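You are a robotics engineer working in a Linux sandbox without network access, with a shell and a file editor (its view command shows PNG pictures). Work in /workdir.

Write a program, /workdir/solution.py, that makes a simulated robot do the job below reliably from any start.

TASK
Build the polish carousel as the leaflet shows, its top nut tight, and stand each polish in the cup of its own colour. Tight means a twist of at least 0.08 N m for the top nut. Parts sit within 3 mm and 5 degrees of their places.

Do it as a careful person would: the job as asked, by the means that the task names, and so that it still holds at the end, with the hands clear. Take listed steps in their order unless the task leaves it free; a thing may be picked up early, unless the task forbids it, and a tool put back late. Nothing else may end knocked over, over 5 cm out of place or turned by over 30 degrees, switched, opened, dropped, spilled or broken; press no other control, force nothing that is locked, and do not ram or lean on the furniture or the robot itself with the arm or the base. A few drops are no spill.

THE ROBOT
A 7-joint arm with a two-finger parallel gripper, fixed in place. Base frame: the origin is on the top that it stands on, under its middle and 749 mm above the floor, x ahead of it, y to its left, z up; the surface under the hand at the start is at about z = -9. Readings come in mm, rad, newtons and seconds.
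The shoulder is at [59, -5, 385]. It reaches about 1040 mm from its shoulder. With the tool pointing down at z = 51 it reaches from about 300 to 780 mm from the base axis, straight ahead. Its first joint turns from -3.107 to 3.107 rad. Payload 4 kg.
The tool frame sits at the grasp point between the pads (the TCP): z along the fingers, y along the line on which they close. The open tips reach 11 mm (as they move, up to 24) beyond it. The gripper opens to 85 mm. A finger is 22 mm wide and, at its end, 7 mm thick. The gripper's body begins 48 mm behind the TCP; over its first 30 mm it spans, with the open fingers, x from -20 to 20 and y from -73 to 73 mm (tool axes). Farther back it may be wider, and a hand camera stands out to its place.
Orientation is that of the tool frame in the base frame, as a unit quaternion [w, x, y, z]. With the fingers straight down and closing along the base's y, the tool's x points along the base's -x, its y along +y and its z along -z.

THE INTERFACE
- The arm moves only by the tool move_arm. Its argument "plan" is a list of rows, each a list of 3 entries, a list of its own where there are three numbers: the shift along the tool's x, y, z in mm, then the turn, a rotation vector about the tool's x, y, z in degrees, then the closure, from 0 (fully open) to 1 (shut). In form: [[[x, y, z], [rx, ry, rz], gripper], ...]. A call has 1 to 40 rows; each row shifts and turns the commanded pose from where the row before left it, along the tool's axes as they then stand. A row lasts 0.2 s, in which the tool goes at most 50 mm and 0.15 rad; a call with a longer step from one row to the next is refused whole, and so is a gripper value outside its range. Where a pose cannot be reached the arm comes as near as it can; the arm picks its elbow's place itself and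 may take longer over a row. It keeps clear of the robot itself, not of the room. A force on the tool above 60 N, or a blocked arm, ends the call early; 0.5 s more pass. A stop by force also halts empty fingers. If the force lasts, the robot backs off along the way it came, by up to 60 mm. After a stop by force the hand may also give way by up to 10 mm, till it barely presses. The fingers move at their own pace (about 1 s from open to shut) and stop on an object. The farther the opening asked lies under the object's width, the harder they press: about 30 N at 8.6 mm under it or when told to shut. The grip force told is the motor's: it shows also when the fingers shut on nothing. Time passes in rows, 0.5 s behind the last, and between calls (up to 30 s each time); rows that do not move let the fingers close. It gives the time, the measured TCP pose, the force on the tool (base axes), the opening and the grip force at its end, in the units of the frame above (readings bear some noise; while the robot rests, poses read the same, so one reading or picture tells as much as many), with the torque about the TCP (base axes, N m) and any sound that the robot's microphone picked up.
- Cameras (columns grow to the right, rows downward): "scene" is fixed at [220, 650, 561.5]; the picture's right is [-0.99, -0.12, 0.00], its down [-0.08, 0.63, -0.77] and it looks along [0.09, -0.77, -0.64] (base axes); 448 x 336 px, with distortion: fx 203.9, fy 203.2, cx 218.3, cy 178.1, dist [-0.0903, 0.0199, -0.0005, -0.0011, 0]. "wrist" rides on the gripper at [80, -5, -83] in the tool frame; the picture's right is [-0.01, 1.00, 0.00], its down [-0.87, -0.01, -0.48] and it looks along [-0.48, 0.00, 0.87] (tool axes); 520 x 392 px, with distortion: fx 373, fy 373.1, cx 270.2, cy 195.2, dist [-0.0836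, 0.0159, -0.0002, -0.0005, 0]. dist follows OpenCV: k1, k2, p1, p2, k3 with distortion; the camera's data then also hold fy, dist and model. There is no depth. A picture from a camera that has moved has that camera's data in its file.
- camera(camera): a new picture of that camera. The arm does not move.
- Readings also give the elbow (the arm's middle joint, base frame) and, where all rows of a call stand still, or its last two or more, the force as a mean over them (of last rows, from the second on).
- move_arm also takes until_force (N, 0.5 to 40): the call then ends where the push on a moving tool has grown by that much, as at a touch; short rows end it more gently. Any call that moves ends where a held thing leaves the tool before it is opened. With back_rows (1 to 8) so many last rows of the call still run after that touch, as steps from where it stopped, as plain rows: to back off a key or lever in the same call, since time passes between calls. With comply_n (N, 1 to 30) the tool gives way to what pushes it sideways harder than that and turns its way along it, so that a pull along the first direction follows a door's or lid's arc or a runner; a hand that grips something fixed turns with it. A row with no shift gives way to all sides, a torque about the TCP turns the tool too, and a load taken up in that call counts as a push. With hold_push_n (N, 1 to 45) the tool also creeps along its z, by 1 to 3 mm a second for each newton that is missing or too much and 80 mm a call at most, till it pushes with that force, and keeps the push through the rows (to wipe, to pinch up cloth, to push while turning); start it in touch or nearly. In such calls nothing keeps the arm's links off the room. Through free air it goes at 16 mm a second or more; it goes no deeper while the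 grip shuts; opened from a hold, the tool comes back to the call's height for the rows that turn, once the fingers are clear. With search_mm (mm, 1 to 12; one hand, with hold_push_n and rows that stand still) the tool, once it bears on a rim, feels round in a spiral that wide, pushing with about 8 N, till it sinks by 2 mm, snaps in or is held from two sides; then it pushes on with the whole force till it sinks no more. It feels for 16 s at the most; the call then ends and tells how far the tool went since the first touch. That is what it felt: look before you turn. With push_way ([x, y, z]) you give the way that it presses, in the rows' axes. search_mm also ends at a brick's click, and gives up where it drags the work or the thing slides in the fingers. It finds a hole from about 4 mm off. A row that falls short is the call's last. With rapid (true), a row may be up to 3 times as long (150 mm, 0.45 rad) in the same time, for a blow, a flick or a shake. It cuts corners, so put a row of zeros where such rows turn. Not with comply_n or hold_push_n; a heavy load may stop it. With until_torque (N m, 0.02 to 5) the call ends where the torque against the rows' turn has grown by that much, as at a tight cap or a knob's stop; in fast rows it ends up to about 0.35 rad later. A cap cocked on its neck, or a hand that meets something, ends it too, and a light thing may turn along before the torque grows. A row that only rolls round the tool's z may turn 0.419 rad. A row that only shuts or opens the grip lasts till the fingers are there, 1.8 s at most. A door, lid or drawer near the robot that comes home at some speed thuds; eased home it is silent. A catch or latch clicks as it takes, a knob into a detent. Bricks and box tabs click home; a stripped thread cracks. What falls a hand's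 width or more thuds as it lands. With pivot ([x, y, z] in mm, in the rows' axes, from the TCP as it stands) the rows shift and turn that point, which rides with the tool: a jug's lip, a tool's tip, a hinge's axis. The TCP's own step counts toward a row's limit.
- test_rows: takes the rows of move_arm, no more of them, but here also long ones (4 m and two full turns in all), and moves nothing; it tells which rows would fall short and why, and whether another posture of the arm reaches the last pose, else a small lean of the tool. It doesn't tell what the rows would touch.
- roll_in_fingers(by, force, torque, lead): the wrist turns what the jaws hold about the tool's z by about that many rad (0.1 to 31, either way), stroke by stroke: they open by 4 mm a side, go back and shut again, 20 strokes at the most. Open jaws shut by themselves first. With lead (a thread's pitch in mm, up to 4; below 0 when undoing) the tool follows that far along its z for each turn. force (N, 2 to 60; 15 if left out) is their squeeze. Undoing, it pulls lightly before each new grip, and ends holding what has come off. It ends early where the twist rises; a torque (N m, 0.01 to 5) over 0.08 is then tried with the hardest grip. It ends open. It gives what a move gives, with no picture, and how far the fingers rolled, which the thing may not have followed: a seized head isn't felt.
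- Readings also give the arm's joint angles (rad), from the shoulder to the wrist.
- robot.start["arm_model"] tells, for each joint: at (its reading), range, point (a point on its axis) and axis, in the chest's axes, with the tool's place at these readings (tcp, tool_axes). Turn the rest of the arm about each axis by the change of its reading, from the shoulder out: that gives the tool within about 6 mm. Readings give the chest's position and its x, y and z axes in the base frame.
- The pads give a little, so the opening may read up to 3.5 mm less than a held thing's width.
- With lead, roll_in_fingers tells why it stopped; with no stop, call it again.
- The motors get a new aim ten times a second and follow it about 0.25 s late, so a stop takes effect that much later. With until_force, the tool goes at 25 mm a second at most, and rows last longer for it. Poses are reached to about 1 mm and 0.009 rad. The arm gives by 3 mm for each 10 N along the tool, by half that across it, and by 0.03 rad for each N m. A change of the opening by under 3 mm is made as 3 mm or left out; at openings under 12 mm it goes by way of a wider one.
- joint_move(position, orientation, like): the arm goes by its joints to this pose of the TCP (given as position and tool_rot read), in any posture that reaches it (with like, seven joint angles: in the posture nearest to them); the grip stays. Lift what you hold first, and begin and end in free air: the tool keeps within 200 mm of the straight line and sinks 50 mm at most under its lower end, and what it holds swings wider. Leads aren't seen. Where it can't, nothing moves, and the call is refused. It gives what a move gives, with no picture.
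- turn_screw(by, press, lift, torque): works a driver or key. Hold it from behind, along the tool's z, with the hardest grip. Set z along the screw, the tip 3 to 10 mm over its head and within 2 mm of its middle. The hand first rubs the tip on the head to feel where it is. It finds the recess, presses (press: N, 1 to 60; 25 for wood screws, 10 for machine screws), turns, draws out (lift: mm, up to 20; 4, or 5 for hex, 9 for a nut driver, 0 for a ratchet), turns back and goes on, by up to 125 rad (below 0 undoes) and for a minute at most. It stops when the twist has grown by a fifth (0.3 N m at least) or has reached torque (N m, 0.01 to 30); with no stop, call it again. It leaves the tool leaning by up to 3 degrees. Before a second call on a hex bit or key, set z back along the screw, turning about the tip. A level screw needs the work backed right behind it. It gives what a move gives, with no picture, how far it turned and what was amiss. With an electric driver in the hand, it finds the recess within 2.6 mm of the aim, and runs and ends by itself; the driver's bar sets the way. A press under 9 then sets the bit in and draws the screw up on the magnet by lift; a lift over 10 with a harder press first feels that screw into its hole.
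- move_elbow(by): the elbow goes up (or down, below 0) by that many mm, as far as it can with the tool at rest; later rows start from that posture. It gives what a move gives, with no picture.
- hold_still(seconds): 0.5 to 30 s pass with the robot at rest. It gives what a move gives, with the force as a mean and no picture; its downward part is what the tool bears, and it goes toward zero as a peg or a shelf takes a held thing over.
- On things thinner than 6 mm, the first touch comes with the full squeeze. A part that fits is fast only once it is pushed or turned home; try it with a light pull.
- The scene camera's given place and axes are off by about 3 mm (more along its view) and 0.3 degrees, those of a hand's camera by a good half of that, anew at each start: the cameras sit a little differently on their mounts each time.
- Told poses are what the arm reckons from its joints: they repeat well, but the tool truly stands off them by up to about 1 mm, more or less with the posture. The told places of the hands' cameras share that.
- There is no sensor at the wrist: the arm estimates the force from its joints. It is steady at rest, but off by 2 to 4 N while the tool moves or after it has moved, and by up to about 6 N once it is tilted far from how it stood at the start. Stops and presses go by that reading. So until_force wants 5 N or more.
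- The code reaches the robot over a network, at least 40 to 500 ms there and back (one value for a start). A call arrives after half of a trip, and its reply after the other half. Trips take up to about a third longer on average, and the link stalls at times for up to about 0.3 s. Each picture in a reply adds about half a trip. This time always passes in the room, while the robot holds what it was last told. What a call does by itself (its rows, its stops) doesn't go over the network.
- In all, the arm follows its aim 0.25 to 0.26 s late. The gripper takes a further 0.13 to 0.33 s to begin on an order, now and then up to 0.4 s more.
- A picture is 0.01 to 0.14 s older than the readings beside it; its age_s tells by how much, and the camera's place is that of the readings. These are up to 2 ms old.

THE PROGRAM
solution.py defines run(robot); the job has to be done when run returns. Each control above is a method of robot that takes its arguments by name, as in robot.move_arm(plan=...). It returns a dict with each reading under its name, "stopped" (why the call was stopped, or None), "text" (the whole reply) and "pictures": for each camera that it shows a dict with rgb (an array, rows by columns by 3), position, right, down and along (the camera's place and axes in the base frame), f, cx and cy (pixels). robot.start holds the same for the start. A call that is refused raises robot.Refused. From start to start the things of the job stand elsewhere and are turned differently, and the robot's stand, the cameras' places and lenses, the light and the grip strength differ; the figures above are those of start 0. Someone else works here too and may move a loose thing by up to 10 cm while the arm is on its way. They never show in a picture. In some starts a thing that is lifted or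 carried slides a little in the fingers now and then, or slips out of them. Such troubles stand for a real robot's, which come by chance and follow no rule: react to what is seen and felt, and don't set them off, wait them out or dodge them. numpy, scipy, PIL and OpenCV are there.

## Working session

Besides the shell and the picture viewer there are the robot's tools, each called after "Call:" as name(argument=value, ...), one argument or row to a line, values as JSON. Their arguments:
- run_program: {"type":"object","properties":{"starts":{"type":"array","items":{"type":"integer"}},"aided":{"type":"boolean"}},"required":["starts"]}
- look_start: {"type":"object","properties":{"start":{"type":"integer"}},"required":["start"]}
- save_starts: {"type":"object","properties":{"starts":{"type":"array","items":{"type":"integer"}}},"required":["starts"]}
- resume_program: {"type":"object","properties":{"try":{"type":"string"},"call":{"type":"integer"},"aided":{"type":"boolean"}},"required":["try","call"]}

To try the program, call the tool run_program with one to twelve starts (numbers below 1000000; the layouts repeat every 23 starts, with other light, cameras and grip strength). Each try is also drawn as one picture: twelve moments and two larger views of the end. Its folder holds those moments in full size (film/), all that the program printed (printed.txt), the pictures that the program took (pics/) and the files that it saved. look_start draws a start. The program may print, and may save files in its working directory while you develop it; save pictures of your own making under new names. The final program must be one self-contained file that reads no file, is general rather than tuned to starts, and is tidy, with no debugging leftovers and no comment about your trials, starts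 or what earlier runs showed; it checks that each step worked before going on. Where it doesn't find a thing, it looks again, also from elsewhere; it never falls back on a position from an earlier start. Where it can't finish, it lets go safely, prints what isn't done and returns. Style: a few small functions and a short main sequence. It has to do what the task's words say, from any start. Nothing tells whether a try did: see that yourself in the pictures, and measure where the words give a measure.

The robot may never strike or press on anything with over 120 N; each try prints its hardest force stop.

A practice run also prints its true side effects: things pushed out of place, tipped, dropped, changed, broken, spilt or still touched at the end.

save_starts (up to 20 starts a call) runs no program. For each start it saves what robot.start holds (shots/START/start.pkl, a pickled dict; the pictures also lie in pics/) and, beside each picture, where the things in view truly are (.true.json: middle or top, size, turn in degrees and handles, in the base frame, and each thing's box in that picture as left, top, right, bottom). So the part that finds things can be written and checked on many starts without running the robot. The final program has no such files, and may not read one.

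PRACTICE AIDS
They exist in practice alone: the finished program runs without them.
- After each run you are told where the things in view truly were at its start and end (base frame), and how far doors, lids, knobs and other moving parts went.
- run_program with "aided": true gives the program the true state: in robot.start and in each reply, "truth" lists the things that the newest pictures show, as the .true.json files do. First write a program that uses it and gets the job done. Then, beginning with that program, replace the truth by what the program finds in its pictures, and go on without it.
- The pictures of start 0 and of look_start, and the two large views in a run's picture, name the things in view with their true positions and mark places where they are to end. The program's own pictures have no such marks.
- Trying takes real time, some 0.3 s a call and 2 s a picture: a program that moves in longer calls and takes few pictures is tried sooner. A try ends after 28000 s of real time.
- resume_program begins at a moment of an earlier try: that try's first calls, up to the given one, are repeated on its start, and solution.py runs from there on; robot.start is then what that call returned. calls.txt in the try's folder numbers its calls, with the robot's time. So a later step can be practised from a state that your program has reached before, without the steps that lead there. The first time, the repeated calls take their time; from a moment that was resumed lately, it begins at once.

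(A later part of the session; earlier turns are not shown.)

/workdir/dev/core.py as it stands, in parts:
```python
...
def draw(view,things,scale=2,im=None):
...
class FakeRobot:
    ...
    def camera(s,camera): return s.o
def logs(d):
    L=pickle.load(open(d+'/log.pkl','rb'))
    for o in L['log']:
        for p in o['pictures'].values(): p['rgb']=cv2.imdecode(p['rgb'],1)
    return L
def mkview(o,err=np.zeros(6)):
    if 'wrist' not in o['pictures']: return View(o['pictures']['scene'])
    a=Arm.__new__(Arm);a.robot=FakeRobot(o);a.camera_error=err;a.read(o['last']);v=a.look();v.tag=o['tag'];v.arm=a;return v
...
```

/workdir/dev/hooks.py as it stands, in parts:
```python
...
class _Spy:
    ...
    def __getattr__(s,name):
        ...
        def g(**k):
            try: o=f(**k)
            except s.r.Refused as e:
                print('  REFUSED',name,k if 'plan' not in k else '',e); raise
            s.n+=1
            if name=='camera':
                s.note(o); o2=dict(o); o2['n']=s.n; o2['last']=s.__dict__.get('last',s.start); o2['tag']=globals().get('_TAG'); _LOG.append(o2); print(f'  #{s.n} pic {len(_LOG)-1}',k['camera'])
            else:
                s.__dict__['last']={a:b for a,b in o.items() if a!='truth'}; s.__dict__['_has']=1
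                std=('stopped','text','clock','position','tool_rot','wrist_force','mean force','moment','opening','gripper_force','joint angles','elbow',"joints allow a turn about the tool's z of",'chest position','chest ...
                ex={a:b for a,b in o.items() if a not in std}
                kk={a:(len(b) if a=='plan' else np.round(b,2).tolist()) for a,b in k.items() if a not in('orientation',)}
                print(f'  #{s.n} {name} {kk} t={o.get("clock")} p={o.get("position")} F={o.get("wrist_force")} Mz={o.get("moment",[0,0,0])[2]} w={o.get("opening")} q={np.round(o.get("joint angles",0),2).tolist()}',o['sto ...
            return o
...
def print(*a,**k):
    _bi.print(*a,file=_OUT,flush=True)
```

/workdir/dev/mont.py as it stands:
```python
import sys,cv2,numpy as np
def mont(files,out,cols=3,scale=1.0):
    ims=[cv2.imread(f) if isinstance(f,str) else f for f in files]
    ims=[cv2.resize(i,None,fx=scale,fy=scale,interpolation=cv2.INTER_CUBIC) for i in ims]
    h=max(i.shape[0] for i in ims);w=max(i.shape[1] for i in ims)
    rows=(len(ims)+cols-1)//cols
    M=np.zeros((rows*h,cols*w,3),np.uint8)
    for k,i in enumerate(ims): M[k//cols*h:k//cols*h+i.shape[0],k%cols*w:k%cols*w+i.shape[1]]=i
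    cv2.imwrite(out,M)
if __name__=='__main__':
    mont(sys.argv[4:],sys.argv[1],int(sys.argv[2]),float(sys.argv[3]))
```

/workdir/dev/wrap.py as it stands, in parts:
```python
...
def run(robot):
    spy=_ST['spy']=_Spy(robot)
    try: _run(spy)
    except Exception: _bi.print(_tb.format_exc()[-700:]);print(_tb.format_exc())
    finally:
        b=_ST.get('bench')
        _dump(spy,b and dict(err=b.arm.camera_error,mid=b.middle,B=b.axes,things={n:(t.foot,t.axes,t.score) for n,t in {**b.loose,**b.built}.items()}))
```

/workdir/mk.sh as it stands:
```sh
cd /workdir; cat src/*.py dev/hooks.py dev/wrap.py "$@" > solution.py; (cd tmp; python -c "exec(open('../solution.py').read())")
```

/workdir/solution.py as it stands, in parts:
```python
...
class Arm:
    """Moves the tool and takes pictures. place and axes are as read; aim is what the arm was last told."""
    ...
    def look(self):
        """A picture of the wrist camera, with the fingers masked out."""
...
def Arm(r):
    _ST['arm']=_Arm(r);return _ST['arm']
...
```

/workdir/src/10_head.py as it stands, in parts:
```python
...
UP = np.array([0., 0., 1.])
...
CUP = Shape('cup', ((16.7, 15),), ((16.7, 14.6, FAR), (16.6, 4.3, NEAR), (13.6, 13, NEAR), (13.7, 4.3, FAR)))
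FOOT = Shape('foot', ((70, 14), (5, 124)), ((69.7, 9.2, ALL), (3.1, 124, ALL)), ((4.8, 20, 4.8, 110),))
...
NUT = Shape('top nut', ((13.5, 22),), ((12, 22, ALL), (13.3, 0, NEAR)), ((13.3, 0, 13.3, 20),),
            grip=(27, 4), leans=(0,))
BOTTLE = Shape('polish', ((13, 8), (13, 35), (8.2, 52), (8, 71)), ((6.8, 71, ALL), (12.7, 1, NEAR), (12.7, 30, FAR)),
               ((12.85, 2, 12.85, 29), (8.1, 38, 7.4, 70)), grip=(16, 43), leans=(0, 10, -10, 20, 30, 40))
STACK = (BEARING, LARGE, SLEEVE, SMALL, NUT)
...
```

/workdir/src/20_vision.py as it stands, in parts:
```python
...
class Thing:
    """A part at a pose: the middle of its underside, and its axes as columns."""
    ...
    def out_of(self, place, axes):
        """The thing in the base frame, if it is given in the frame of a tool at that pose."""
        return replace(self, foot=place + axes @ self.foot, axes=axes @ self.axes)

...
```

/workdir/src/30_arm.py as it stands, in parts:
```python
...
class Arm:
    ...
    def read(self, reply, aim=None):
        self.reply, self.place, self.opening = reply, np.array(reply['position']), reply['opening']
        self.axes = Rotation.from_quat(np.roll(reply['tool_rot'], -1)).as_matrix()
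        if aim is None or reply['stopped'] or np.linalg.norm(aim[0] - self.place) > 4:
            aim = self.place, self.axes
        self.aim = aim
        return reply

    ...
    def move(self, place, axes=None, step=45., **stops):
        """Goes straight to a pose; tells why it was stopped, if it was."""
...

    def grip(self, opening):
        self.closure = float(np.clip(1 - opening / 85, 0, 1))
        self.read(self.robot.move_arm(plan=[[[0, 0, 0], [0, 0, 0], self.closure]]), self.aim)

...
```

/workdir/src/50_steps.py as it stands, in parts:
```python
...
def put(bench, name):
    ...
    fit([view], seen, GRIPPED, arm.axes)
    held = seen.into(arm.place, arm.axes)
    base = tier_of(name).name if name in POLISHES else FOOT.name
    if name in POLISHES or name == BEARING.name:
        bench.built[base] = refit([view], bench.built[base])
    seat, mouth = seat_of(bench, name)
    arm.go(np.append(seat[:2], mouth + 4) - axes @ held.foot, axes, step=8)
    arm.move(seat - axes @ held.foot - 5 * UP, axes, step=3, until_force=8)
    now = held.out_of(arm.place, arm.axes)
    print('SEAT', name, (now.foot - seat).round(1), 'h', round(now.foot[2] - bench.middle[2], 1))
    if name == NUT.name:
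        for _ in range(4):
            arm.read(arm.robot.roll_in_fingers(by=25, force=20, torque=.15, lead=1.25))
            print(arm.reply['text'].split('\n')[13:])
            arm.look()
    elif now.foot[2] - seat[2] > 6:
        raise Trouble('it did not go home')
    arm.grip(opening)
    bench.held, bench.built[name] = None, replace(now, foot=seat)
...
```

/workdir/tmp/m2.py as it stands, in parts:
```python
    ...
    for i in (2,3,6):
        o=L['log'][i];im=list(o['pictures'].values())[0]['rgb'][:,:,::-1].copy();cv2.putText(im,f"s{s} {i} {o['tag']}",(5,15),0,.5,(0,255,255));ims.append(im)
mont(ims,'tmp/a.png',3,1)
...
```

```bash
cd /workdir && python - <<'E'
s=open('dev/hooks.py').read()
s=s.replace("if a not in std}","if a not in std and not a.startswith('stopped in')}")
s=s.replace("""o['stopped'] or '',ex or '')""","""(o['stopped'] or '').replace("; the commanded pose now lies on the row's line, as far along as the tool got",'').replace('the force on the tool changed by as much as was asked','TOUCH'),ex or '')""")
s=s.replace(""" q={np.round(o.get("joint angles",0),2).tolist()}""","").replace("('orientation',)","('orientation','position')")
open('dev/hooks.py','w').write(s)
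E
cat > dev/show.py <<'E'
import sys;sys.path.insert(0,'/workdir/dev')
from core import *
L=logs(sys.argv[1]);ix=[int(a) for a in sys.argv[4:]];sc=float(sys.argv[3])
SH={s.name:s for s in STACK+(FOOT,BOTTLE,CUP)}
ims=[]
for i in ix:
    o=L['log'][i];v=mkview(o,L['extra']['err']);v.free[:]=1
    im=draw(v,[Thing(SH[n],f,a) for n,f,a,_ in o.get('fits',[]) if n in SH],sc);cv2.putText(im,f"{i} {o['tag']}",(5,15),0,.5,(0,255,255));ims.append(im)
mont(ims,'/workdir/tmp/a.png',int(sys.argv[2]),1)
E
sed -n '/== take/,$p' runs/009_start104/trace.txt | sed 's/ q=\[[^]]*\]//' | cut -c1-220 | head -30; python dev/show.py runs/009_start104 2 1.3 -4 -3 -2 -1
```

```text
== take bearing
  #49 move_arm {'plan': 1} t=95.7 p=[557.7, 465.9, 252.3] F=[-0.4, 0.1, -0.3] Mz=0.03 w=56.0  
  #50 joint_move {'position': [576.22, -157.59, 192.76], 'like': [-0.03, 0.71, 0.0, 1.73, 0.79, 0.71, -1.9]} t=98.8 p=[576.1, -157.9, 193.1] F=[-0.8, 0.0, -0.7] Mz=0.33 w=56.0  
  #51 move_arm {'plan': 3} t=99.9 p=[576.4, -157.3, 88.6] F=[-0.4, 1.2, -0.5] Mz=0.12 w=56.0  
  #52 pic 12 wrist
    refit bearing S s=0.71 at=[577.3, -163.2, 8.8] dtool=[0.9, 0.4, 0.5] rot=[-0.0, 0.0, 0.0] local=[-33.6, 0.6, 72.7]
  #53 move_arm {'plan': 1} t=101.2 p=[576.2, -158.3, 64.0] F=[0.4, 0.8, -1.3] Mz=0.16 w=56.0  
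  #54 move_arm {'plan': 7, 'until_force': 8} t=103.2 p=[575.8, -158.4, 34.3] F=[-0.1, 0.7, 0.8] Mz=0.12 w=56.0  
  #55 pic 13 wrist
    refit bearing S s=0.45 at=[577.4, -163.5, 8.8] dtool=[0.3, -0.0, 0.2] rot=[-0.0, -0.0, 0.0] local=[-7.7, -0.3, 24.9]
  #56 move_arm {'plan': 1} t=105.3 p=[575.6, -158.5, 34.9] F=[-1.0, 1.3, 0.1] Mz=0.21 w=38.7  
  #57 pic 14 wrist
    refit bearing S s=0.56 at=[576.0, -162.6, 8.8] dtool=[-1.1, 1.2, -0.6] rot=[0.0, -0.0, -0.0] local=[-9.1, 0.7, 24.8]
== put bearing
  #58 move_arm {'plan': 4} t=107.1 p=[575.9, -158.2, 189.5] F=[-0.9, 0.7, -1.3] Mz=-0.05 w=38.7  
  #59 joint_move {'position': [518.08, 191.83, 189.22], 'like': [0.4, 0.54, 0.0, 2.17, -0.02, -0.08, 0.02]} t=114.0 p=[517.8, 191.1, 189.7] F=[1.4, -0.2, -0.3] Mz=0.06 w=38.7  
  #60 move_arm {'plan': 1} t=114.8 p=[518.1, 193.1, 183.0] F=[-1.2, -1.2, -0.3] Mz=-0.03 w=38.7  
  #61 pic 15 wrist
    fit bearing S s=0.71 at=[521.4, 194.5, 156.8] dtool=[-0.3, -0.7, -0.2] rot=[-0.0, 0.0, 0.0] local=[-9.4, -0.0, 24.7]
    fit bearing G s=0.78 at=[521.4, 194.6, 156.5] dtool=[-0.2, -0.1, 0.3] rot=[0.0, 1.2, 0.0] local=[-9.6, -0.1, 25.0]
    refit foot S s=0.48 at=[521.8, 192.0, 8.8] dtool=[-0.5, 0.6, -0.3] rot=[-0.0, 0.0, 0.0] local=[-81.4, 2.6, 154.1]
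  #62 move_arm {'plan': 3} t=116.3 p=[518.2, 191.7, 163.0] F=[0.5, -1.7, -0.1] Mz=0.25 w=38.7  
  #63 move_arm {'plan': 40, 'until_force': 8} t=118.6 p=[518.6, 191.6, 144.6] F=[1.8, 0.6, 0.8] Mz=0.1 w=38.7 stopped in row 9: the force on the tool changed by as much as was asked; the commanded pose now lies on the ro
SEAT bearing [ 0.2  1.  95.7] h 109.7
TROUBLE it did not go home
Traceback (most recent call last):
  File "solution.py", line 749, in run
    try: _run(spy)
         ~~~~^^^^^
  File "solution.py", line 671, in run
```

View /workdir/tmp/a.png

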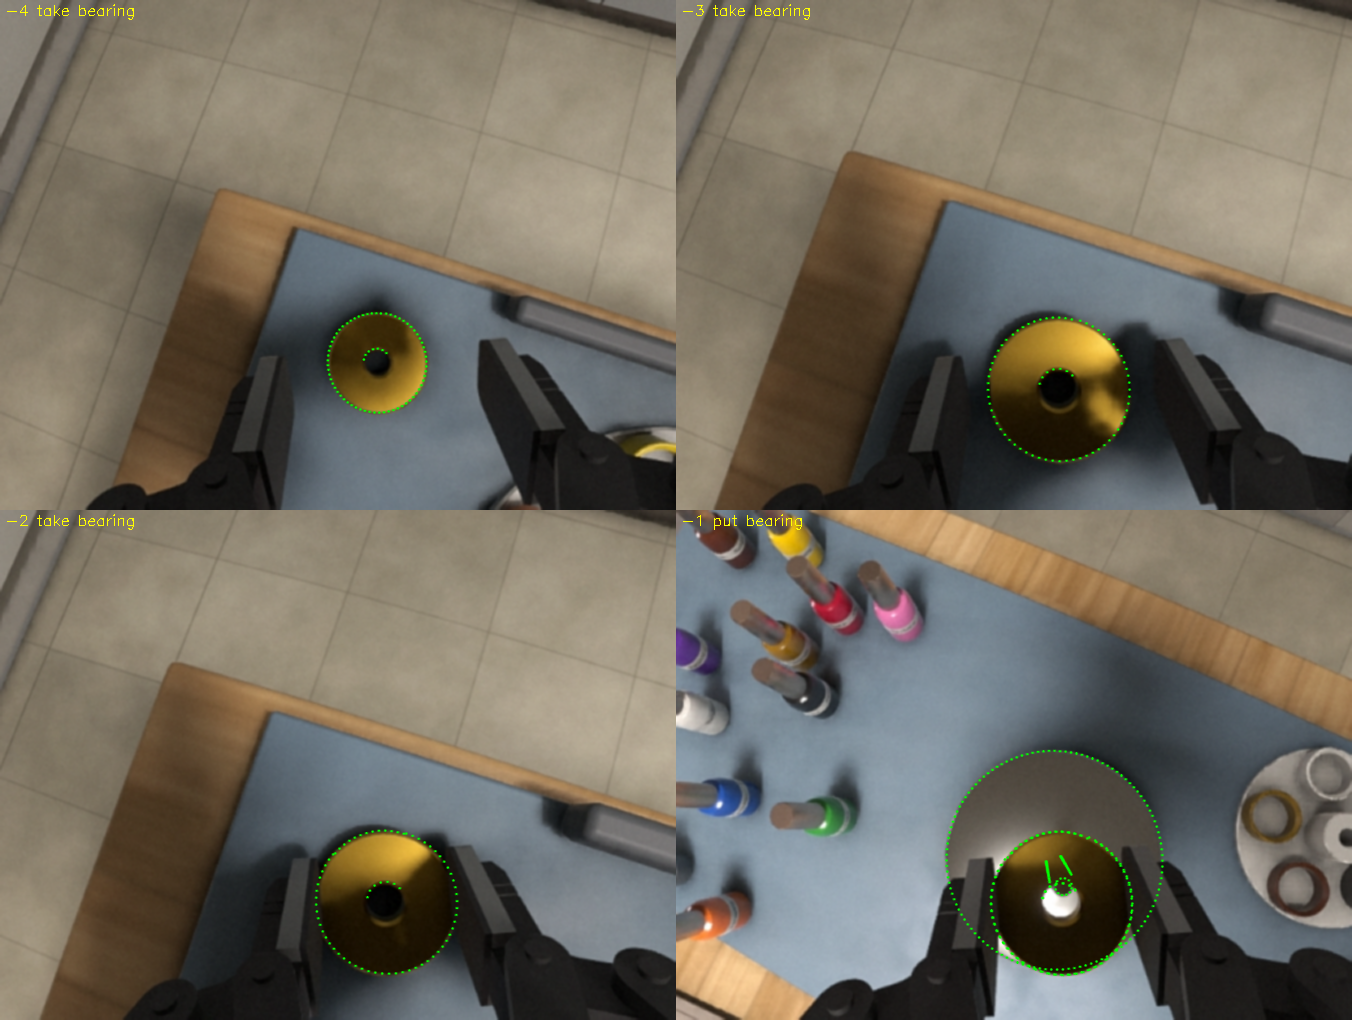

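```bash
cd /workdir && python - <<'E'
s=open('src/30_arm.py').read()
s=s.replace('''    def grip(self''','''    def press(self, force, **options):
        """Pushes straight down with a force."""
        rows = [[[0, 0, 0], [0, 0, 0], self.closure]] * 5
        self.read(self.robot.move_arm(plan=rows, hold_push_n=force, push_way=(-UP @ self.axes).tolist(), **options))

    def grip(self''')
open('src/30_arm.py','w').write(s)
s=open('src/50_steps.py').read()
s=s.replace('''    now = held.out_of(arm.place, arm.axes)
    print('SEAT', name, (now.foot - seat).round(1), 'h', round(now.foot[2] - bench.middle[2], 1))
''','''    for _ in range(3):
        now = held.out_of(arm.place, arm.axes)
        print('SEAT', name, (now.foot - seat).round(1), 'h', round(now.foot[2] - bench.middle[2], 1))
        if now.foot[2] - seat[2] < 3 or name == NUT.name:
            break
        arm.press(10, search_mm=3)
        arm.move(np.append(arm.place[:2], (seat - axes @ held.foot)[2] - 4), step=3, until_force=8)
''')
open('src/50_steps.py','w').write(s)
s=open('dev/wrap.py').read()
s=s.replace("    except Exception: _bi","    except Trouble: pass\n    except Exception: _bi")
open('dev/wrap.py','w').write(s)
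E
sh mk.sh
```

```text
(no output)
```

Call:
run_program(
  starts=[104],
  aided=true,
)

```text
start 104: the program ran to its end; ended at 153 s after 69 calls; force stops 0; side effects: carousel bearing is still touched; picture: runs/010_start104/film.png
truly, at the start (base frame, mm): bronze bearing middle [578.0, -163.0, 14.0], turned -106.0 degrees; spacer sleeve middle [612.0, -70.0, 26.0], turned 22.0 degrees; red display polish middle [640.0, 388.0, 45.0], turned 38.0 degrees; orange display polish middle [414.0, 394.0, 45.0], turned 144.0 degrees; yellow display polish middle [682.0, 441.0, 45.0], turned 72.0 degrees; green display polish middle [501.0, 341.0, 45.0], turned 114.0 degrees; teal display polish middle [519.0, 531.0, 45.0], turned 127.0 degrees; blue display polish middle [490.0, 416.0, 45.0], turned -133.0 degrees; purple display polish middle [580.0, 490.0, 45.0], turned -139.0 degrees; pink display polish middle [648.0, 343.0, 45.0], turned 70.0 degrees; large tier middle [436.0, -63.0, 22.0], turned 107.0 degrees; white display polish middle [539.0, 464.0, 45.0], turned -102.0 degrees; grey display polish middle [426.0, 449.0, 45.0], turned -6.0 degrees; black display polish middle [575.0, 384.0, 45.0], turned 157.0 degrees; brown display polish middle [670.0, 498.0, 45.0], turned -111.0 degrees; gold display polish middle [605.0, 412.0, 45.0], turned -35.0 degrees
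truly, at the end (base frame, mm): bronze bearing middle [522.0, 193.0, 118.0], turned 0.0 degrees; red display polish middle [640.0, 388.0, 45.0], turned 38.0 degrees; orange display polish middle [414.0, 394.0, 45.0], turned 144.0 degrees; yellow display polish middle [682.0, 441.0, 45.0], turned 72.0 degrees; green display polish middle [501.0, 341.0, 45.0], turned 114.0 degrees; teal display polish middle [519.0, 531.0, 45.0], turned 127.0 degrees; blue display polish middle [490.0, 416.0, 45.0], turned -133.0 degrees; purple display polish middle [580.0, 490.0, 45.0], turned -139.0 degrees; pink display polish middle [648.0, 343.0, 45.0], turned 70.0 degrees; large tier middle [436.0, -63.0, 22.0], turned 107.0 degrees; white display polish middle [539.0, 464.0, 45.0], turned -102.0 degrees; grey display polish middle [426.0, 449.0, 45.0], turned -6.0 degrees; black display polish middle [575.0, 384.0, 45.0], turned 157.0 degrees; brown display polish middle [670.0, 498.0, 45.0], turned -111.0 degrees; gold display polish middle [605.0, 412.0, 45.0], turned -35.0 degrees; small tier middle [589.0, 26.0, 22.0], turned 107.0 degrees
#69 put bearing: it did not go home
```

```bash
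cd /workdir && sed -n '/== put bearing/,$p' runs/010_start104/trace.txt | grep -v ' pic ' | cut -c1-330 | head -100 | grep -v joint_move | grep -v "'plan': [0-9]*} .*w=[0-9.]*  $"
```

```text
== put bearing
    fit bearing S s=0.61 at=[521.7, 193.6, 157.6] dtool=[0.3, -1.4, 0.2] rot=[0.0, -0.0, -0.0] local=[-7.3, -0.3, 26.2]
    fit bearing G s=0.75 at=[521.6, 193.6, 156.8] dtool=[-0.4, -0.1, 0.6] rot=[0.0, 1.9, 0.0] local=[-7.7, -0.3, 26.8]
    refit foot S s=0.50 at=[521.8, 192.2, 8.7] dtool=[-0.2, 0.3, -0.1] rot=[0.0, -0.0, -0.0] local=[-79.2, 1.4, 156.5]
  #63 move_arm {'plan': 40, 'until_force': 8} t=118.1 p=[517.0, 190.1, 144.7] F=[0.6, 0.6, -0.2] Mz=0.11 w=39.2 stopped in row 10: TOUCH 
SEAT bearing [ 0.8  0.6 95.6] h 109.6
  #64 move_arm {'plan': 5, 'hold_push_n': 10, 'push_way': [-0.48, 0.0, 0.88], 'search_mm': 3} t=127.6 p=[516.6, 190.9, 143.4] F=[-1.4, -0.7, 0.0] Mz=-0.03 w=39.2 stopped in row 5: it sank and bears again, or is held from two sides; the commanded pose is now the measured one {'the tool went since the first touch': [-0.5, 1.0, -1.
  #65 move_arm {'plan': 33, 'until_force': 8} t=128.8 p=[516.7, 190.8, 143.3] F=[-0.8, -0.6, 0.0] Mz=0.02 w=39.2 stopped in row 3: TOUCH 
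SEAT bearing [ 0.7  1.1 94.2] h 108.2
  #66 move_arm {'plan': 5, 'hold_push_n': 10, 'push_way': [-0.48, -0.01, 0.88], 'search_mm': 3} t=137.2 p=[515.7, 189.4, 142.2] F=[0.5, 1.3, 0.0] Mz=0.15 w=39.2 stopped in row 5: it sank and bears again, or is held from two sides; the commanded pose is now the measured one {'the tool went since the first touch': [-0.8, -1.2, -1.
  #67 move_arm {'plan': 33, 'until_force': 8} t=138.4 p=[515.8, 189.4, 142.1] F=[0.5, 0.5, 1.2] Mz=0.15 w=39.2 stopped in row 3: TOUCH 
SEAT bearing [ 0.3  0.2 93.2] h 107.2
  #68 move_arm {'plan': 5, 'hold_push_n': 10, 'push_way': [-0.5, 0.01, 0.86], 'search_mm': 3} t=152.1 p=[515.2, 189.9, 139.3] F=[-0.4, 1.2, 1.0] Mz=-0.13 w=39.2 stopped in row 5: it sank and bears again, or is held from two sides; the commanded pose is now the measured one {'the tool went since the first touch': [-0.3, 0.5, -2.6
  #69 move_arm {'plan': 32, 'until_force': 8} t=153.3 p=[515.5, 189.9, 139.0] F=[1.5, 0.7, 0.9] Mz=0.07 w=39.2 stopped in row 3: TOUCH 
TROUBLE it did not go home
```

```bash
cd /workdir && ls runs/010_start104/film; python - <<'E'
import cv2,glob
f=sorted(glob.glob('runs/010_start104/film/*'))
print([cv2.imread(x).shape for x in f[-3:]], cv2.imread('runs/010_start104/film.png').shape)
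E
```

```text
00_0s.png
01_18s.png
02_23s.png
03_37s.png
04_54s.png
05_69s.png
06_76s.png
07_95s.png
08_107s.png
09_128s.png
10_137s.png
11_153s.png
[(400, 640, 3), (400, 640, 3), (400, 640, 3)] (1000, 1280, 3)
```

View /workdir/runs/010_start104/film.png

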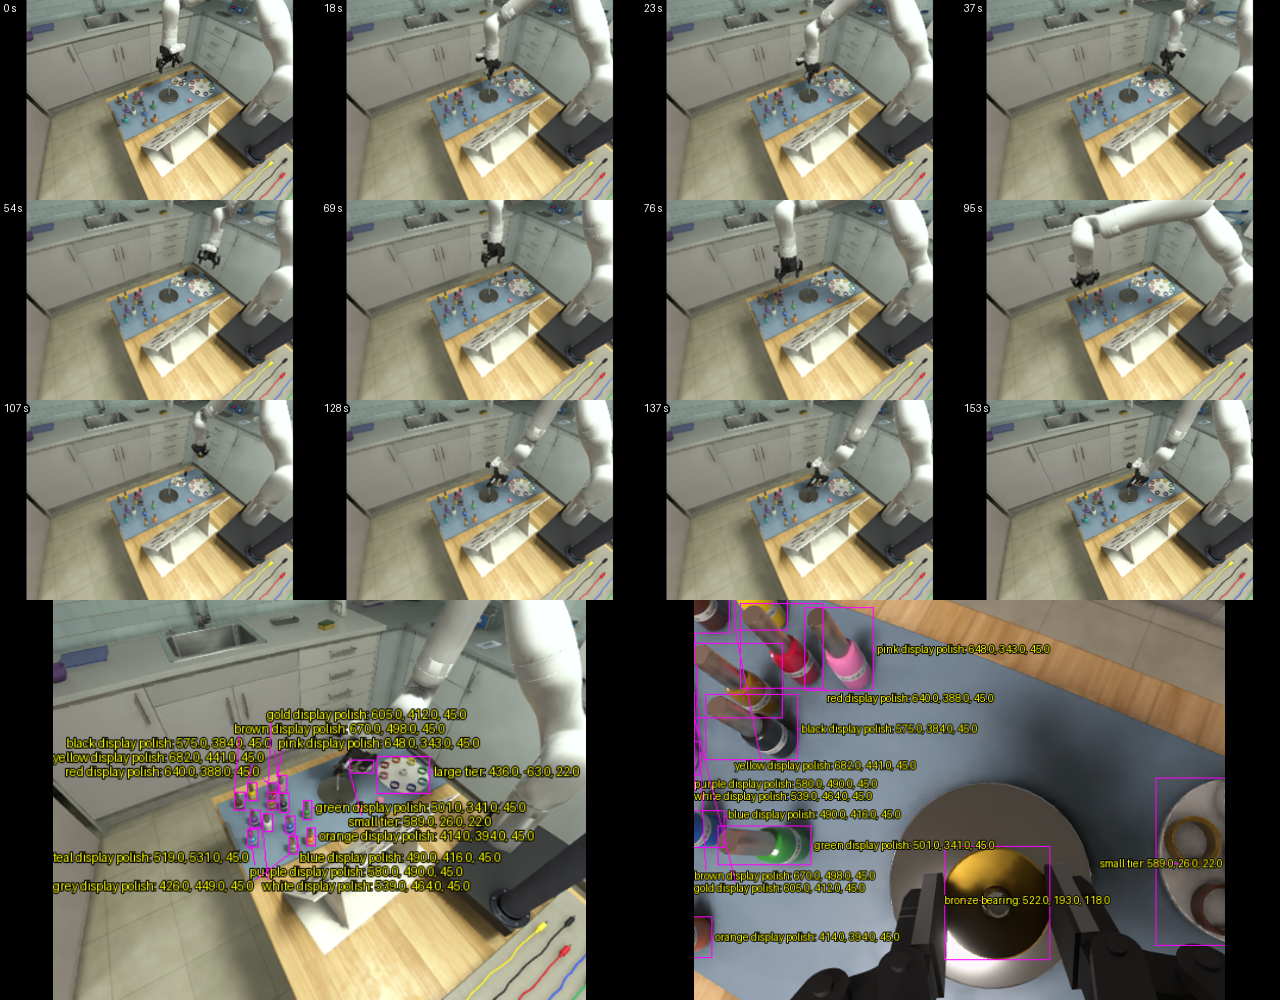

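```bash
cd /workdir && cat > tmp/x.py <<'E'
def run(robot):
    arm=Arm(robot);arm.closure=1-32/85
    def P(t): r=arm.reply;print(t,r['position'],r['wrist_force'],r['moment'],r['opening'],(r['stopped'] or '')[:30])
    P('s')
    for i in range(10):
        arm.move(arm.aim[0]-1.5*UP);P('d')
    arm.look()
    arm.grip(48);P('o')
    o=robot.camera(camera='wrist');print([t for t in o['truth'] if 'bearing' in t['name']])
E
cat src/[1-3]*.py tmp/x.py > solution.py
```

```text
(no output)
```

Call:
resume_program(
  try="010_start104",
  call=63,
  aided=true,
)

```text
start 104: the program crashed; ended at 118 s after 0 calls; force stops 0; side effects: carousel bearing is still touched; picture: runs/011_start104/film.png
truly, at the start (base frame, mm): bronze bearing middle [578.0, -163.0, 14.0], turned -106.0 degrees; spacer sleeve middle [612.0, -70.0, 26.0], turned 22.0 degrees; red display polish middle [640.0, 388.0, 45.0], turned 38.0 degrees; orange display polish middle [414.0, 394.0, 45.0], turned 144.0 degrees; yellow display polish middle [682.0, 441.0, 45.0], turned 72.0 degrees; green display polish middle [501.0, 341.0, 45.0], turned 114.0 degrees; teal display polish middle [519.0, 531.0, 45.0], turned 127.0 degrees; blue display polish middle [490.0, 416.0, 45.0], turned -133.0 degrees; purple display polish middle [580.0, 490.0, 45.0], turned -139.0 degrees; pink display polish middle [648.0, 343.0, 45.0], turned 70.0 degrees; large tier middle [436.0, -63.0, 22.0], turned 107.0 degrees; white display polish middle [539.0, 464.0, 45.0], turned -102.0 degrees; grey display polish middle [426.0, 449.0, 45.0], turned -6.0 degrees; black display polish middle [575.0, 384.0, 45.0], turned 157.0 degrees; brown display polish middle [670.0, 498.0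, 45.0], turned -111.0 degrees; gold display polish middle [605.0, 412.0, 45.0], turned -35.0 degrees
truly, at the end (base frame, mm): bronze bearing middle [522.0, 193.0, 123.0], turned 2.0 degrees; red display polish middle [640.0, 388.0, 45.0], turned 38.0 degrees; orange display polish middle [414.0, 394.0, 45.0], turned 144.0 degrees; yellow display polish middle [682.0, 441.0, 45.0], turned 72.0 degrees; green display polish middle [501.0, 341.0, 45.0], turned 114.0 degrees; teal display polish middle [519.0, 531.0, 45.0], turned 127.0 degrees; blue display polish middle [490.0, 416.0, 45.0], turned -133.0 degrees; purple display polish middle [580.0, 490.0, 45.0], turned -139.0 degrees; pink display polish middle [648.0, 343.0, 45.0], turned 70.0 degrees; large tier middle [436.0, -63.0, 22.0], turned 107.0 degrees; white display polish middle [539.0, 464.0, 45.0], turned -102.0 degrees; grey display polish middle [426.0, 449.0, 45.0], turned -6.0 degrees; black display polish middle [575.0, 384.0, 45.0], turned 157.0 degrees; brown display polish middle [670.0, 498.0, 45.0], turned -111.0 degrees; gold display polish middle [605.0, 412.0, 45.0], turned -35.0 degrees; small tier middle [589.0, 26.0, 22.0], turned 107.0 degrees
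Traceback (most recent call last):
  File "solution.py", line 456, in run
    arm=Arm(robot);arm.closure=1-32/85
  File "solution.py", line 375, in __init__
    camera = View(robot.start['pictures']['wrist'])
                  ~~~~~~~~~~~~~~~~~~~~~~~^^^^^^^^^
KeyError: 'wrist'
```

```bash
cd /workdir && sed -i "s/^def run(robot):/def run(robot):\n    robot.start['pictures']=robot.camera(camera='wrist')['pictures']/" tmp/x.py && cat src/[1-3]*.py tmp/x.py > solution.py
```

```text
(no output)
```

Call:
resume_program(
  try="010_start104",
  call=63,
  aided=true,
)

```text
start 104: the program ran to its end; ended at 128 s after 14 calls; force stops 0; side effects: none; picture: runs/012_start104/film.png
truly, at the start (base frame, mm): bronze bearing middle [578.0, -163.0, 14.0], turned -106.0 degrees; spacer sleeve middle [612.0, -70.0, 26.0], turned 22.0 degrees; red display polish middle [640.0, 388.0, 45.0], turned 38.0 degrees; orange display polish middle [414.0, 394.0, 45.0], turned 144.0 degrees; yellow display polish middle [682.0, 441.0, 45.0], turned 72.0 degrees; green display polish middle [501.0, 341.0, 45.0], turned 114.0 degrees; teal display polish middle [519.0, 531.0, 45.0], turned 127.0 degrees; blue display polish middle [490.0, 416.0, 45.0], turned -133.0 degrees; purple display polish middle [580.0, 490.0, 45.0], turned -139.0 degrees; pink display polish middle [648.0, 343.0, 45.0], turned 70.0 degrees; large tier middle [436.0, -63.0, 22.0], turned 107.0 degrees; white display polish middle [539.0, 464.0, 45.0], turned -102.0 degrees; grey display polish middle [426.0, 449.0, 45.0], turned -6.0 degrees; black display polish middle [575.0, 384.0, 45.0], turned 157.0 degrees; brown display polish middle [670.0, 498.0, 45.0], turned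 -111.0 degrees; gold display polish middle [605.0, 412.0, 45.0], turned -35.0 degrees
truly, at the end (base frame, mm): bronze bearing middle [522.0, 193.0, 116.0], turned 2.0 degrees; red display polish middle [640.0, 388.0, 45.0], turned 38.0 degrees; orange display polish middle [414.0, 394.0, 45.0], turned 144.0 degrees; yellow display polish middle [682.0, 441.0, 45.0], turned 72.0 degrees; green display polish middle [501.0, 341.0, 45.0], turned 114.0 degrees; teal display polish middle [519.0, 531.0, 45.0], turned 127.0 degrees; blue display polish middle [490.0, 416.0, 45.0], turned -133.0 degrees; purple display polish middle [580.0, 490.0, 45.0], turned -139.0 degrees; pink display polish middle [648.0, 343.0, 45.0], turned 70.0 degrees; large tier middle [436.0, -63.0, 22.0], turned 107.0 degrees; white display polish middle [539.0, 464.0, 45.0], turned -102.0 degrees; grey display polish middle [426.0, 449.0, 45.0], turned -6.0 degrees; black display polish middle [575.0, 384.0, 45.0], turned 157.0 degrees; brown display polish middle [670.0, 498.0, 45.0], turned -111.0 degrees; gold display polish middle [605.0, 412.0, 45.0], turned -35.0 degrees; small tier middle [589.0, 26.0, 22.0], turned 107.0 degrees
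s [516.9, 189.6, 144.8] [0.6, 0.6, -0.2] [0.02, 0.09, 0.11] 39.2 stopped in row 10: the force o
d [516.8, 189.6, 144.7] [0.9, 1.9, 2.1] [0.02, 0.06, 0.13] 39.2 
d [516.8, 189.5, 144.7] [0.8, 2.2, 4.4] [0.03, 0.06, 0.12] 39.2 
d [516.7, 189.5, 144.7] [-0.6, 1.5, 8.3] [0.04, 0.09, 0.12] 39.2 
d [516.7, 189.5, 144.7] [-1.2, 1.2, 10.2] [0.04, 0.08, 0.11] 39.2 
d [516.7, 189.6, 144.1] [-1.1, 1.2, 13.3] [0.13, 0.23, 0.02] 39.2 
d [516.6, 189.9, 142.8] [-1.7, 0.3, 12.9] [0.22, 0.08, 0.1] 39.2 
d [516.8, 189.9, 141.1] [-2.5, -1.0, 13.8] [0.12, 0.12, 0.14] 39.2 
d [516.8, 189.7, 140.1] [-2.0, -0.1, 13.8] [0.22, 0.18, 0.12] 39.2 
d [516.8, 189.9, 138.7] [-1.9, 0.4, 13.4] [0.12, 0.0, 0.06] 39.2 
d [516.8, 189.6, 137.1] [-3.0, 0.1, 12.7] [0.17, -0.11, 0.07] 39.2 
o [516.6, 189.6, 136.9] [-0.6, -0.1, 0.1] [0.07, -0.24, 0.09] 48.0 
[{'name': 'bronze bearing', 'centre': [522.0, 193.0, 116.0], 'size': [42.0, 42.0, 9.0], 'yaw': 2.0, 'tilt': 1, 'foot_top_z': [111.0, 121.0]}]
```

```bash
cd /workdir && python - <<'E'
s=open('src/50_steps.py').read()
s=s.replace('''        arm.press(10, search_mm=3)
        arm.move(np.append(arm.place[:2], (seat - axes @ held.foot)[2] - 4), step=3, until_force=8)
''','''        if now.foot[2] > mouth - 4:
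            arm.press(10, search_mm=3)
        arm.move(np.append(arm.place[:2], (seat - axes @ held.foot)[2] - 9), step=3, until_force=25)
''')
open('src/50_steps.py','w').write(s)
E
sh mk.sh
cat > tr.sh <<'E'
# usage: tr.sh run from-pattern lines
sed -n "/== $2/,\$p" /workdir/runs/$1*/trace.txt | grep -v ' pic ' | grep -v 'joint_move.*  $' | grep -v "'plan': [0-9]*} .*w=[0-9.]*  $" | sed "s/move_arm //; s/'//g; s/, /,/g" | cut -c1-330 | head -$3
E
```

```text
(no output)
```

Call:
run_program(
  starts=[104],
  aided=true,
)

```text
start 104: the program ran to its end; ended at 796 s after 397 calls; force stops 0; side effects: none; picture: runs/013_start104/film.png
truly, at the start (base frame, mm): bronze bearing middle [578.0, -163.0, 14.0], turned -106.0 degrees; spacer sleeve middle [612.0, -70.0, 26.0], turned 22.0 degrees; red display polish middle [640.0, 388.0, 45.0], turned 38.0 degrees; orange display polish middle [414.0, 394.0, 45.0], turned 144.0 degrees; yellow display polish middle [682.0, 441.0, 45.0], turned 72.0 degrees; green display polish middle [501.0, 341.0, 45.0], turned 114.0 degrees; teal display polish middle [519.0, 531.0, 45.0], turned 127.0 degrees; blue display polish middle [490.0, 416.0, 45.0], turned -133.0 degrees; purple display polish middle [580.0, 490.0, 45.0], turned -139.0 degrees; pink display polish middle [648.0, 343.0, 45.0], turned 70.0 degrees; large tier middle [436.0, -63.0, 22.0], turned 107.0 degrees; white display polish middle [539.0, 464.0, 45.0], turned -102.0 degrees; grey display polish middle [426.0, 449.0, 45.0], turned -6.0 degrees; black display polish middle [575.0, 384.0, 45.0], turned 157.0 degrees; brown display polish middle [670.0, 498.0, 45.0], turned -111.0 degrees; gold display polish middle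 [605.0, 412.0, 45.0], turned -35.0 degrees
truly, at the end (base frame, mm): red display polish middle [599.0, 187.0, 75.0], turned 133.0 degrees; orange display polish middle [572.0, 134.0, 75.0], turned 40.0 degrees; yellow display polish middle [515.0, 116.0, 75.0], turned 121.0 degrees; green display polish middle [462.0, 144.0, 75.0], turned 125.0 degrees; teal display polish middle [445.0, 200.0, 75.0], turned 72.0 degrees; blue display polish middle [472.0, 252.0, 75.0], turned -47.0 degrees; purple display polish middle [529.0, 270.0, 75.0], turned 80.0 degrees; pink display polish middle [581.0, 244.0, 75.0], turned 75.0 degrees; large tier middle [522.0, 193.0, 47.0], turned 85.0 degrees; white display polish middle [562.0, 192.0, 135.0], turned -120.0 degrees; grey display polish middle [531.0, 155.0, 134.0], turned -110.0 degrees; black display polish middle [489.0, 172.0, 135.0], turned 155.0 degrees; brown display polish middle [490.0, 220.0, 135.0], turned -168.0 degrees; gold display polish middle [537.0, 231.0, 135.0], turned 47.0 degrees; small tier middle [522.0, 194.0, 107.0], turned 87.0 degrees; top nut middle [522.0, 193.0, 132.0], turned 110.0 degrees
```

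```bash
cd /workdir && sh tr.sh 013 'put bearing' 75
```

```text
== put bearing
    fit bearing S s=0.66 at=[520.3,193.9,158.1] dtool=[-0.5,-0.8,-0.3] rot=[-0.0,-0.0,0.0] local=[-9.0,-0.3,24.2]
    fit bearing G s=0.78 at=[520.2,193.9,157.3] dtool=[-0.5,-0.1,0.6] rot=[0.0,1.5,0.0] local=[-9.5,-0.3,24.8]
    refit foot S s=0.45 at=[521.9,192.0,8.7] dtool=[-0.2,0.9,-0.1] rot=[-0.0,-0.0,0.0] local=[-81.2,1.9,155.0]
  #63 {plan: 40,until_force: 8} t=118.9 p=[518.6,191.4,143.8] F=[1.7,-0.1,1.0] Mz=0.08 w=40.0 stopped in row 9: TOUCH 
SEAT bearing [ 0.3  1.1 95.6] h 109.6
  #64 {plan: 35,until_force: 25} t=126.5 p=[518.5,191.0,49.9] F=[-2.8,-4.6,22.8] Mz=-0.12 w=38.7  
SEAT bearing [0.5 0.8 1.8] h 15.8
    refit bearing U s=0.57 at=[521.2,192.7,21.9] dtool=[-0.7,-0.8,0.5] rot=[-0.0,0.0,0.1] local=[-31.7,-0.6,65.0]
== take large tier
    refit large tier S s=0.62 at=[436.1,-63.0,8.7] dtool=[0.2,0.3,0.1] rot=[0.0,-0.0,-0.1] local=[-36.7,0.7,81.2]
  #74 {plan: 7,until_force: 8} t=144.6 p=[434.5,-59.7,43.8] F=[-0.1,0.7,0.8] Mz=0.18 w=44.0  
    refit large tier S s=0.59 at=[435.6,-63.2,8.7] dtool=[-0.1,0.5,-0.0] rot=[0.0,-0.0,-0.0] local=[-12.9,0.9,32.9]
    refit large tier S s=0.58 at=[435.6,-63.2,8.7] dtool=[0.0,-0.0,0.0] rot=[-0.0,0.0,0.1] local=[-12.6,0.5,32.9]
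== put large tier
    fit large tier S s=0.59 at=[521.5,191.9,157.6] dtool=[-0.4,0.1,-0.2] rot=[-0.0,0.0,0.1] local=[-12.9,0.5,32.7]
    fit large tier G s=0.62 at=[521.4,192.0,157.9] dtool=[0.1,0.0,-0.3] rot=[0.0,-0.2,0.0] local=[-12.8,0.6,32.4]
  #83 {plan: 37,until_force: 8} t=161.9 p=[522.2,196.4,69.1] F=[-1.4,1.2,1.2] Mz=0.27 w=29.1 stopped in row 37: TOUCH 
SEAT large tier [0.2 0.7 2.4] h 25.4
    refit large tier U s=0.65 at=[521.7,193.1,33.9] dtool=[0.1,0.0,-2.4] rot=[-0.1,0.0,0.2] local=[-37.3,0.6,81.9]
== take sleeve
    refit sleeve S s=0.64 at=[611.7,-71.0,8.7] dtool=[-0.1,1.0,0.0] rot=[0.0,-0.0,0.0] local=[0.4,0.4,90.7]
  #93 {plan: 7,until_force: 8} t=179.5 p=[611.2,-71.0,44.1] F=[-0.4,1.1,0.4] Mz=0.08 w=38.4  
    refit sleeve S s=0.51 at=[612.0,-71.0,8.7] dtool=[0.3,-0.1,-0.0] rot=[0.0,-0.0,0.0] local=[0.8,-0.1,35.4]
    refit sleeve S s=0.38 at=[611.8,-71.0,8.7] dtool=[-0.2,-0.0,-0.0] rot=[-0.0,-0.0,0.0] local=[0.2,-0.1,35.9]
== put sleeve
    fit sleeve S s=0.37 at=[522.8,191.9,157.5] dtool=[0.4,0.3,0.0] rot=[-0.0,0.0,-0.0] local=[0.6,0.2,35.9]
    fit sleeve G s=0.59 at=[521.6,191.4,154.9] dtool=[-1.2,0.0,2.6] rot=[-0.1,1.0,0.0] local=[-0.6,0.2,38.5]
  #102 {plan: 29,until_force: 8} t=193.5 p=[522.1,192.2,96.2] F=[-0.4,1.3,0.3] Mz=0.14 w=22.7 stopped in row 28: TOUCH 
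SEAT sleeve [1.  0.1 2.6] h 51.6
    refit sleeve U s=0.52 at=[522.7,192.6,59.9] dtool=[1.0,-0.2,-2.2] rot=[-0.0,-0.0,0.0] local=[1.0,0.0,91.2]
== take small tier
    refit small tier S s=0.65 at=[588.2,26.0,8.7] dtool=[-0.4,0.7,-0.0] rot=[-0.0,-0.0,0.1] local=[-1.3,1.4,94.4]
  #112 {plan: 6,until_force: 8} t=204.7 p=[588.8,25.8,48.0] F=[-2.0,0.8,0.6] Mz=0.08 w=43.5  
    refit small tier S s=0.58 at=[588.4,25.8,8.7] dtool=[0.3,0.2,0.0] rot=[0.0,0.0,-0.0] local=[-0.4,-0.0,39.3]
    refit small tier S s=0.59 at=[588.4,25.9,8.7] dtool=[0.0,-0.1,0.0] rot=[0.0,0.0,-0.1] local=[-0.2,-0.0,39.5]
== put small tier
    fit small tier S s=0.54 at=[521.5,191.3,158.1] dtool=[-0.8,0.2,-0.0] rot=[0.0,-0.0,-0.1] local=[-1.0,0.2,39.5]
    fit small tier G s=0.60 at=[521.7,191.3,158.5] dtool=[0.2,-0.1,-0.5] rot=[0.1,0.1,0.1] local=[-0.8,0.1,39.1]
  #121 {plan: 17,until_force: 8} t=217.6 p=[522.4,191.8,133.6] F=[-1.2,2.2,0.7] Mz=-0.01 w=29.1 stopped in row 17: TOUCH 
SEAT small tier [-0.4 -0.1  2.4] h 85.4
    refit small tier U s=0.58 at=[522.3,191.9,94.2] dtool=[0.5,-0.0,-2.5] rot=[0.0,-0.0,-0.3] local=[-1.4,0.7,94.4]
== take top nut
    refit top nut S s=0.49 at=[393.3,109.9,8.7] dtool=[-0.3,0.4,0.0] rot=[0.0,-0.0,0.0] local=[1.2,-0.5,81.6]
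  #130 {plan: 7,until_force: 8} t=228.2 p=[392.5,110.1,36.1] F=[-0.1,0.0,0.2] Mz=0.18 w=41.3  
    refit top nut S s=0.48 at=[394.2,109.5,8.7] dtool=[0.9,0.4,-0.0] rot=[0.0,-0.0,0.0] local=[1.9,0.5,27.4]
    refit top nut S s=0.41 at=[394.2,109.7,8.7] dtool=[0.0,-0.2,-0.0] rot=[0.0,-0.0,0.0] local=[2.3,0.1,27.5]
== put top nut
    fit top nut S s=0.48 at=[521.8,191.4,157.9] dtool=[-0.7,-0.2,0.0] rot=[-0.0,0.0,-0.0] local=[1.6,-0.0,27.5]
    fit top nut G s=0.72 at=[521.5,191.2,156.9] dtool=[-0.3,0.1,1.0] rot=[0.0,2.1,0.0] local=[1.2,0.1,28.5]
  #139 {plan: 9,until_force: 8} t=237.6 p=[520.3,191.9,155.8] F=[0.2,0.9,-1.2] Mz=-0.11 w=26.9 stopped in row 7: TOUCH 
SEAT top nut [-0.3  0.4 10.6] h 119.6
  #140 roll_in_fingers {by: 25,force: 20,torque: 0.15,lead: 1.25} t=301.9 p=[522.7,192.3,153.2] F=[1.7,0.9,0.1] Mz=0.19 w=40.8  {fingers rolled: 16.057,strokes: 6}
[strokes: 6]
  #142 roll_in_fingers {by: 25,force: 20,torque: 0.15,lead: 1.25} t=363.2 p=[521.4,192.5,153.1] F=[-0.2,2.1,1.1] Mz=0.12 w=40.8  {fingers rolled: 12.566,strokes: 5}
[strokes: 5]
  #144 roll_in_fingers {by: 25,force: 20,torque: 0.15,lead: 1.25} t=417.8 p=[521.8,193.1,151.1] F=[0.0,1.1,-0.4] Mz=-0.12 w=40.0 the twist at the wrist rose to the torque asked for {fingers rolled: 8.762,strokes: 5}
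[strokes: 5,stopped: the twist at the wrist rose to the torque asked for]
  #146 roll_in_fingers {by: 25,force: 20,torque: 0.15,lead: 1.25} t=430.6 p=[521.9,193.0,151.2] F=[-1.3,0.7,0.8] Mz=0.14 w=39.7 the twist at the wrist rose to the torque asked for {fingers rolled: 0.017,strokes: 2}
[strokes: 2,stopped: the twist at the wrist rose to the torque asked for]
    refit top nut U s=0.46 at=[521.7,189.5,125.1] dtool=[2.4,-0.5,-7.5] rot=[0.0,0.0,0.0] local=[4.8,0.2,81.6]
== take white
    refit polish S s=0.65 at=[539.2,464.2,8.7] dtool=[-0.1,0.3,0.0] rot=[0.0,0.0,-0.0] local=[-1.5,-1.0,122.0]
  #156 {plan: 7,until_force: 8} t=445.1 p=[539.7,464.4,74.7] F=[0.5,0.2,0.7] Mz=0.28 w=30.4  
    refit polish S s=0.55 at=[539.2,464.1,8.7] dtool=[-0.0,0.1,0.0] rot=[-0.0,-0.0,0.0] local=[-0.7,-0.5,66.0]
    refit polish S s=0.47 at=[539.4,463.8,8.7] dtool=[-0.1,0.3,0.0] rot=[-0.0,-0.0,0.0] local=[-0.8,-0.2,66.4]
== put white
    fit polish S s=0.47 at=[561.8,187.0,133.6] dtool=[0.1,-0.1,-0.0] rot=[-0.0,-0.0,0.1] local=[-0.8,-0.4,66.4]
    fit polish G s=0.51 at=[561.3,186.8,132.3] dtool=[-0.6,0.0,1.2] rot=[0.2,-0.2,0.0] local=[-1.4,-0.3,67.7]
    refit small tier S s=0.50 at=[522.3,192.1,94.2] dtool=[0.1,-0.2,-0.0] rot=[-0.0,-0.0,0.2] local=[-35.3,-20.5,105.6]
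  #165 {plan: 7,until_force: 8} t=455.2 p=[563.8,187.8,163.6] F=[0.2,2.2,6.3] Mz=0.14 w=16.0  
SEAT white [ 1.3  1.  -1.1] h 88.5
    refit polish U s=0.45 at=[566.3,188.2,100.3] dtool=[4.6,0.3,-2.1] rot=[-0.0,-0.0,0.0] local=[3.9,0.3,113.6]
== take gold
    refit polish S s=0.58 at=[604.9,411.5,8.7] dtool=[-0.3,0.7,-0.1] rot=[0.0,-0.0,-0.1] local=[-20.9,0.6,121.3]
```

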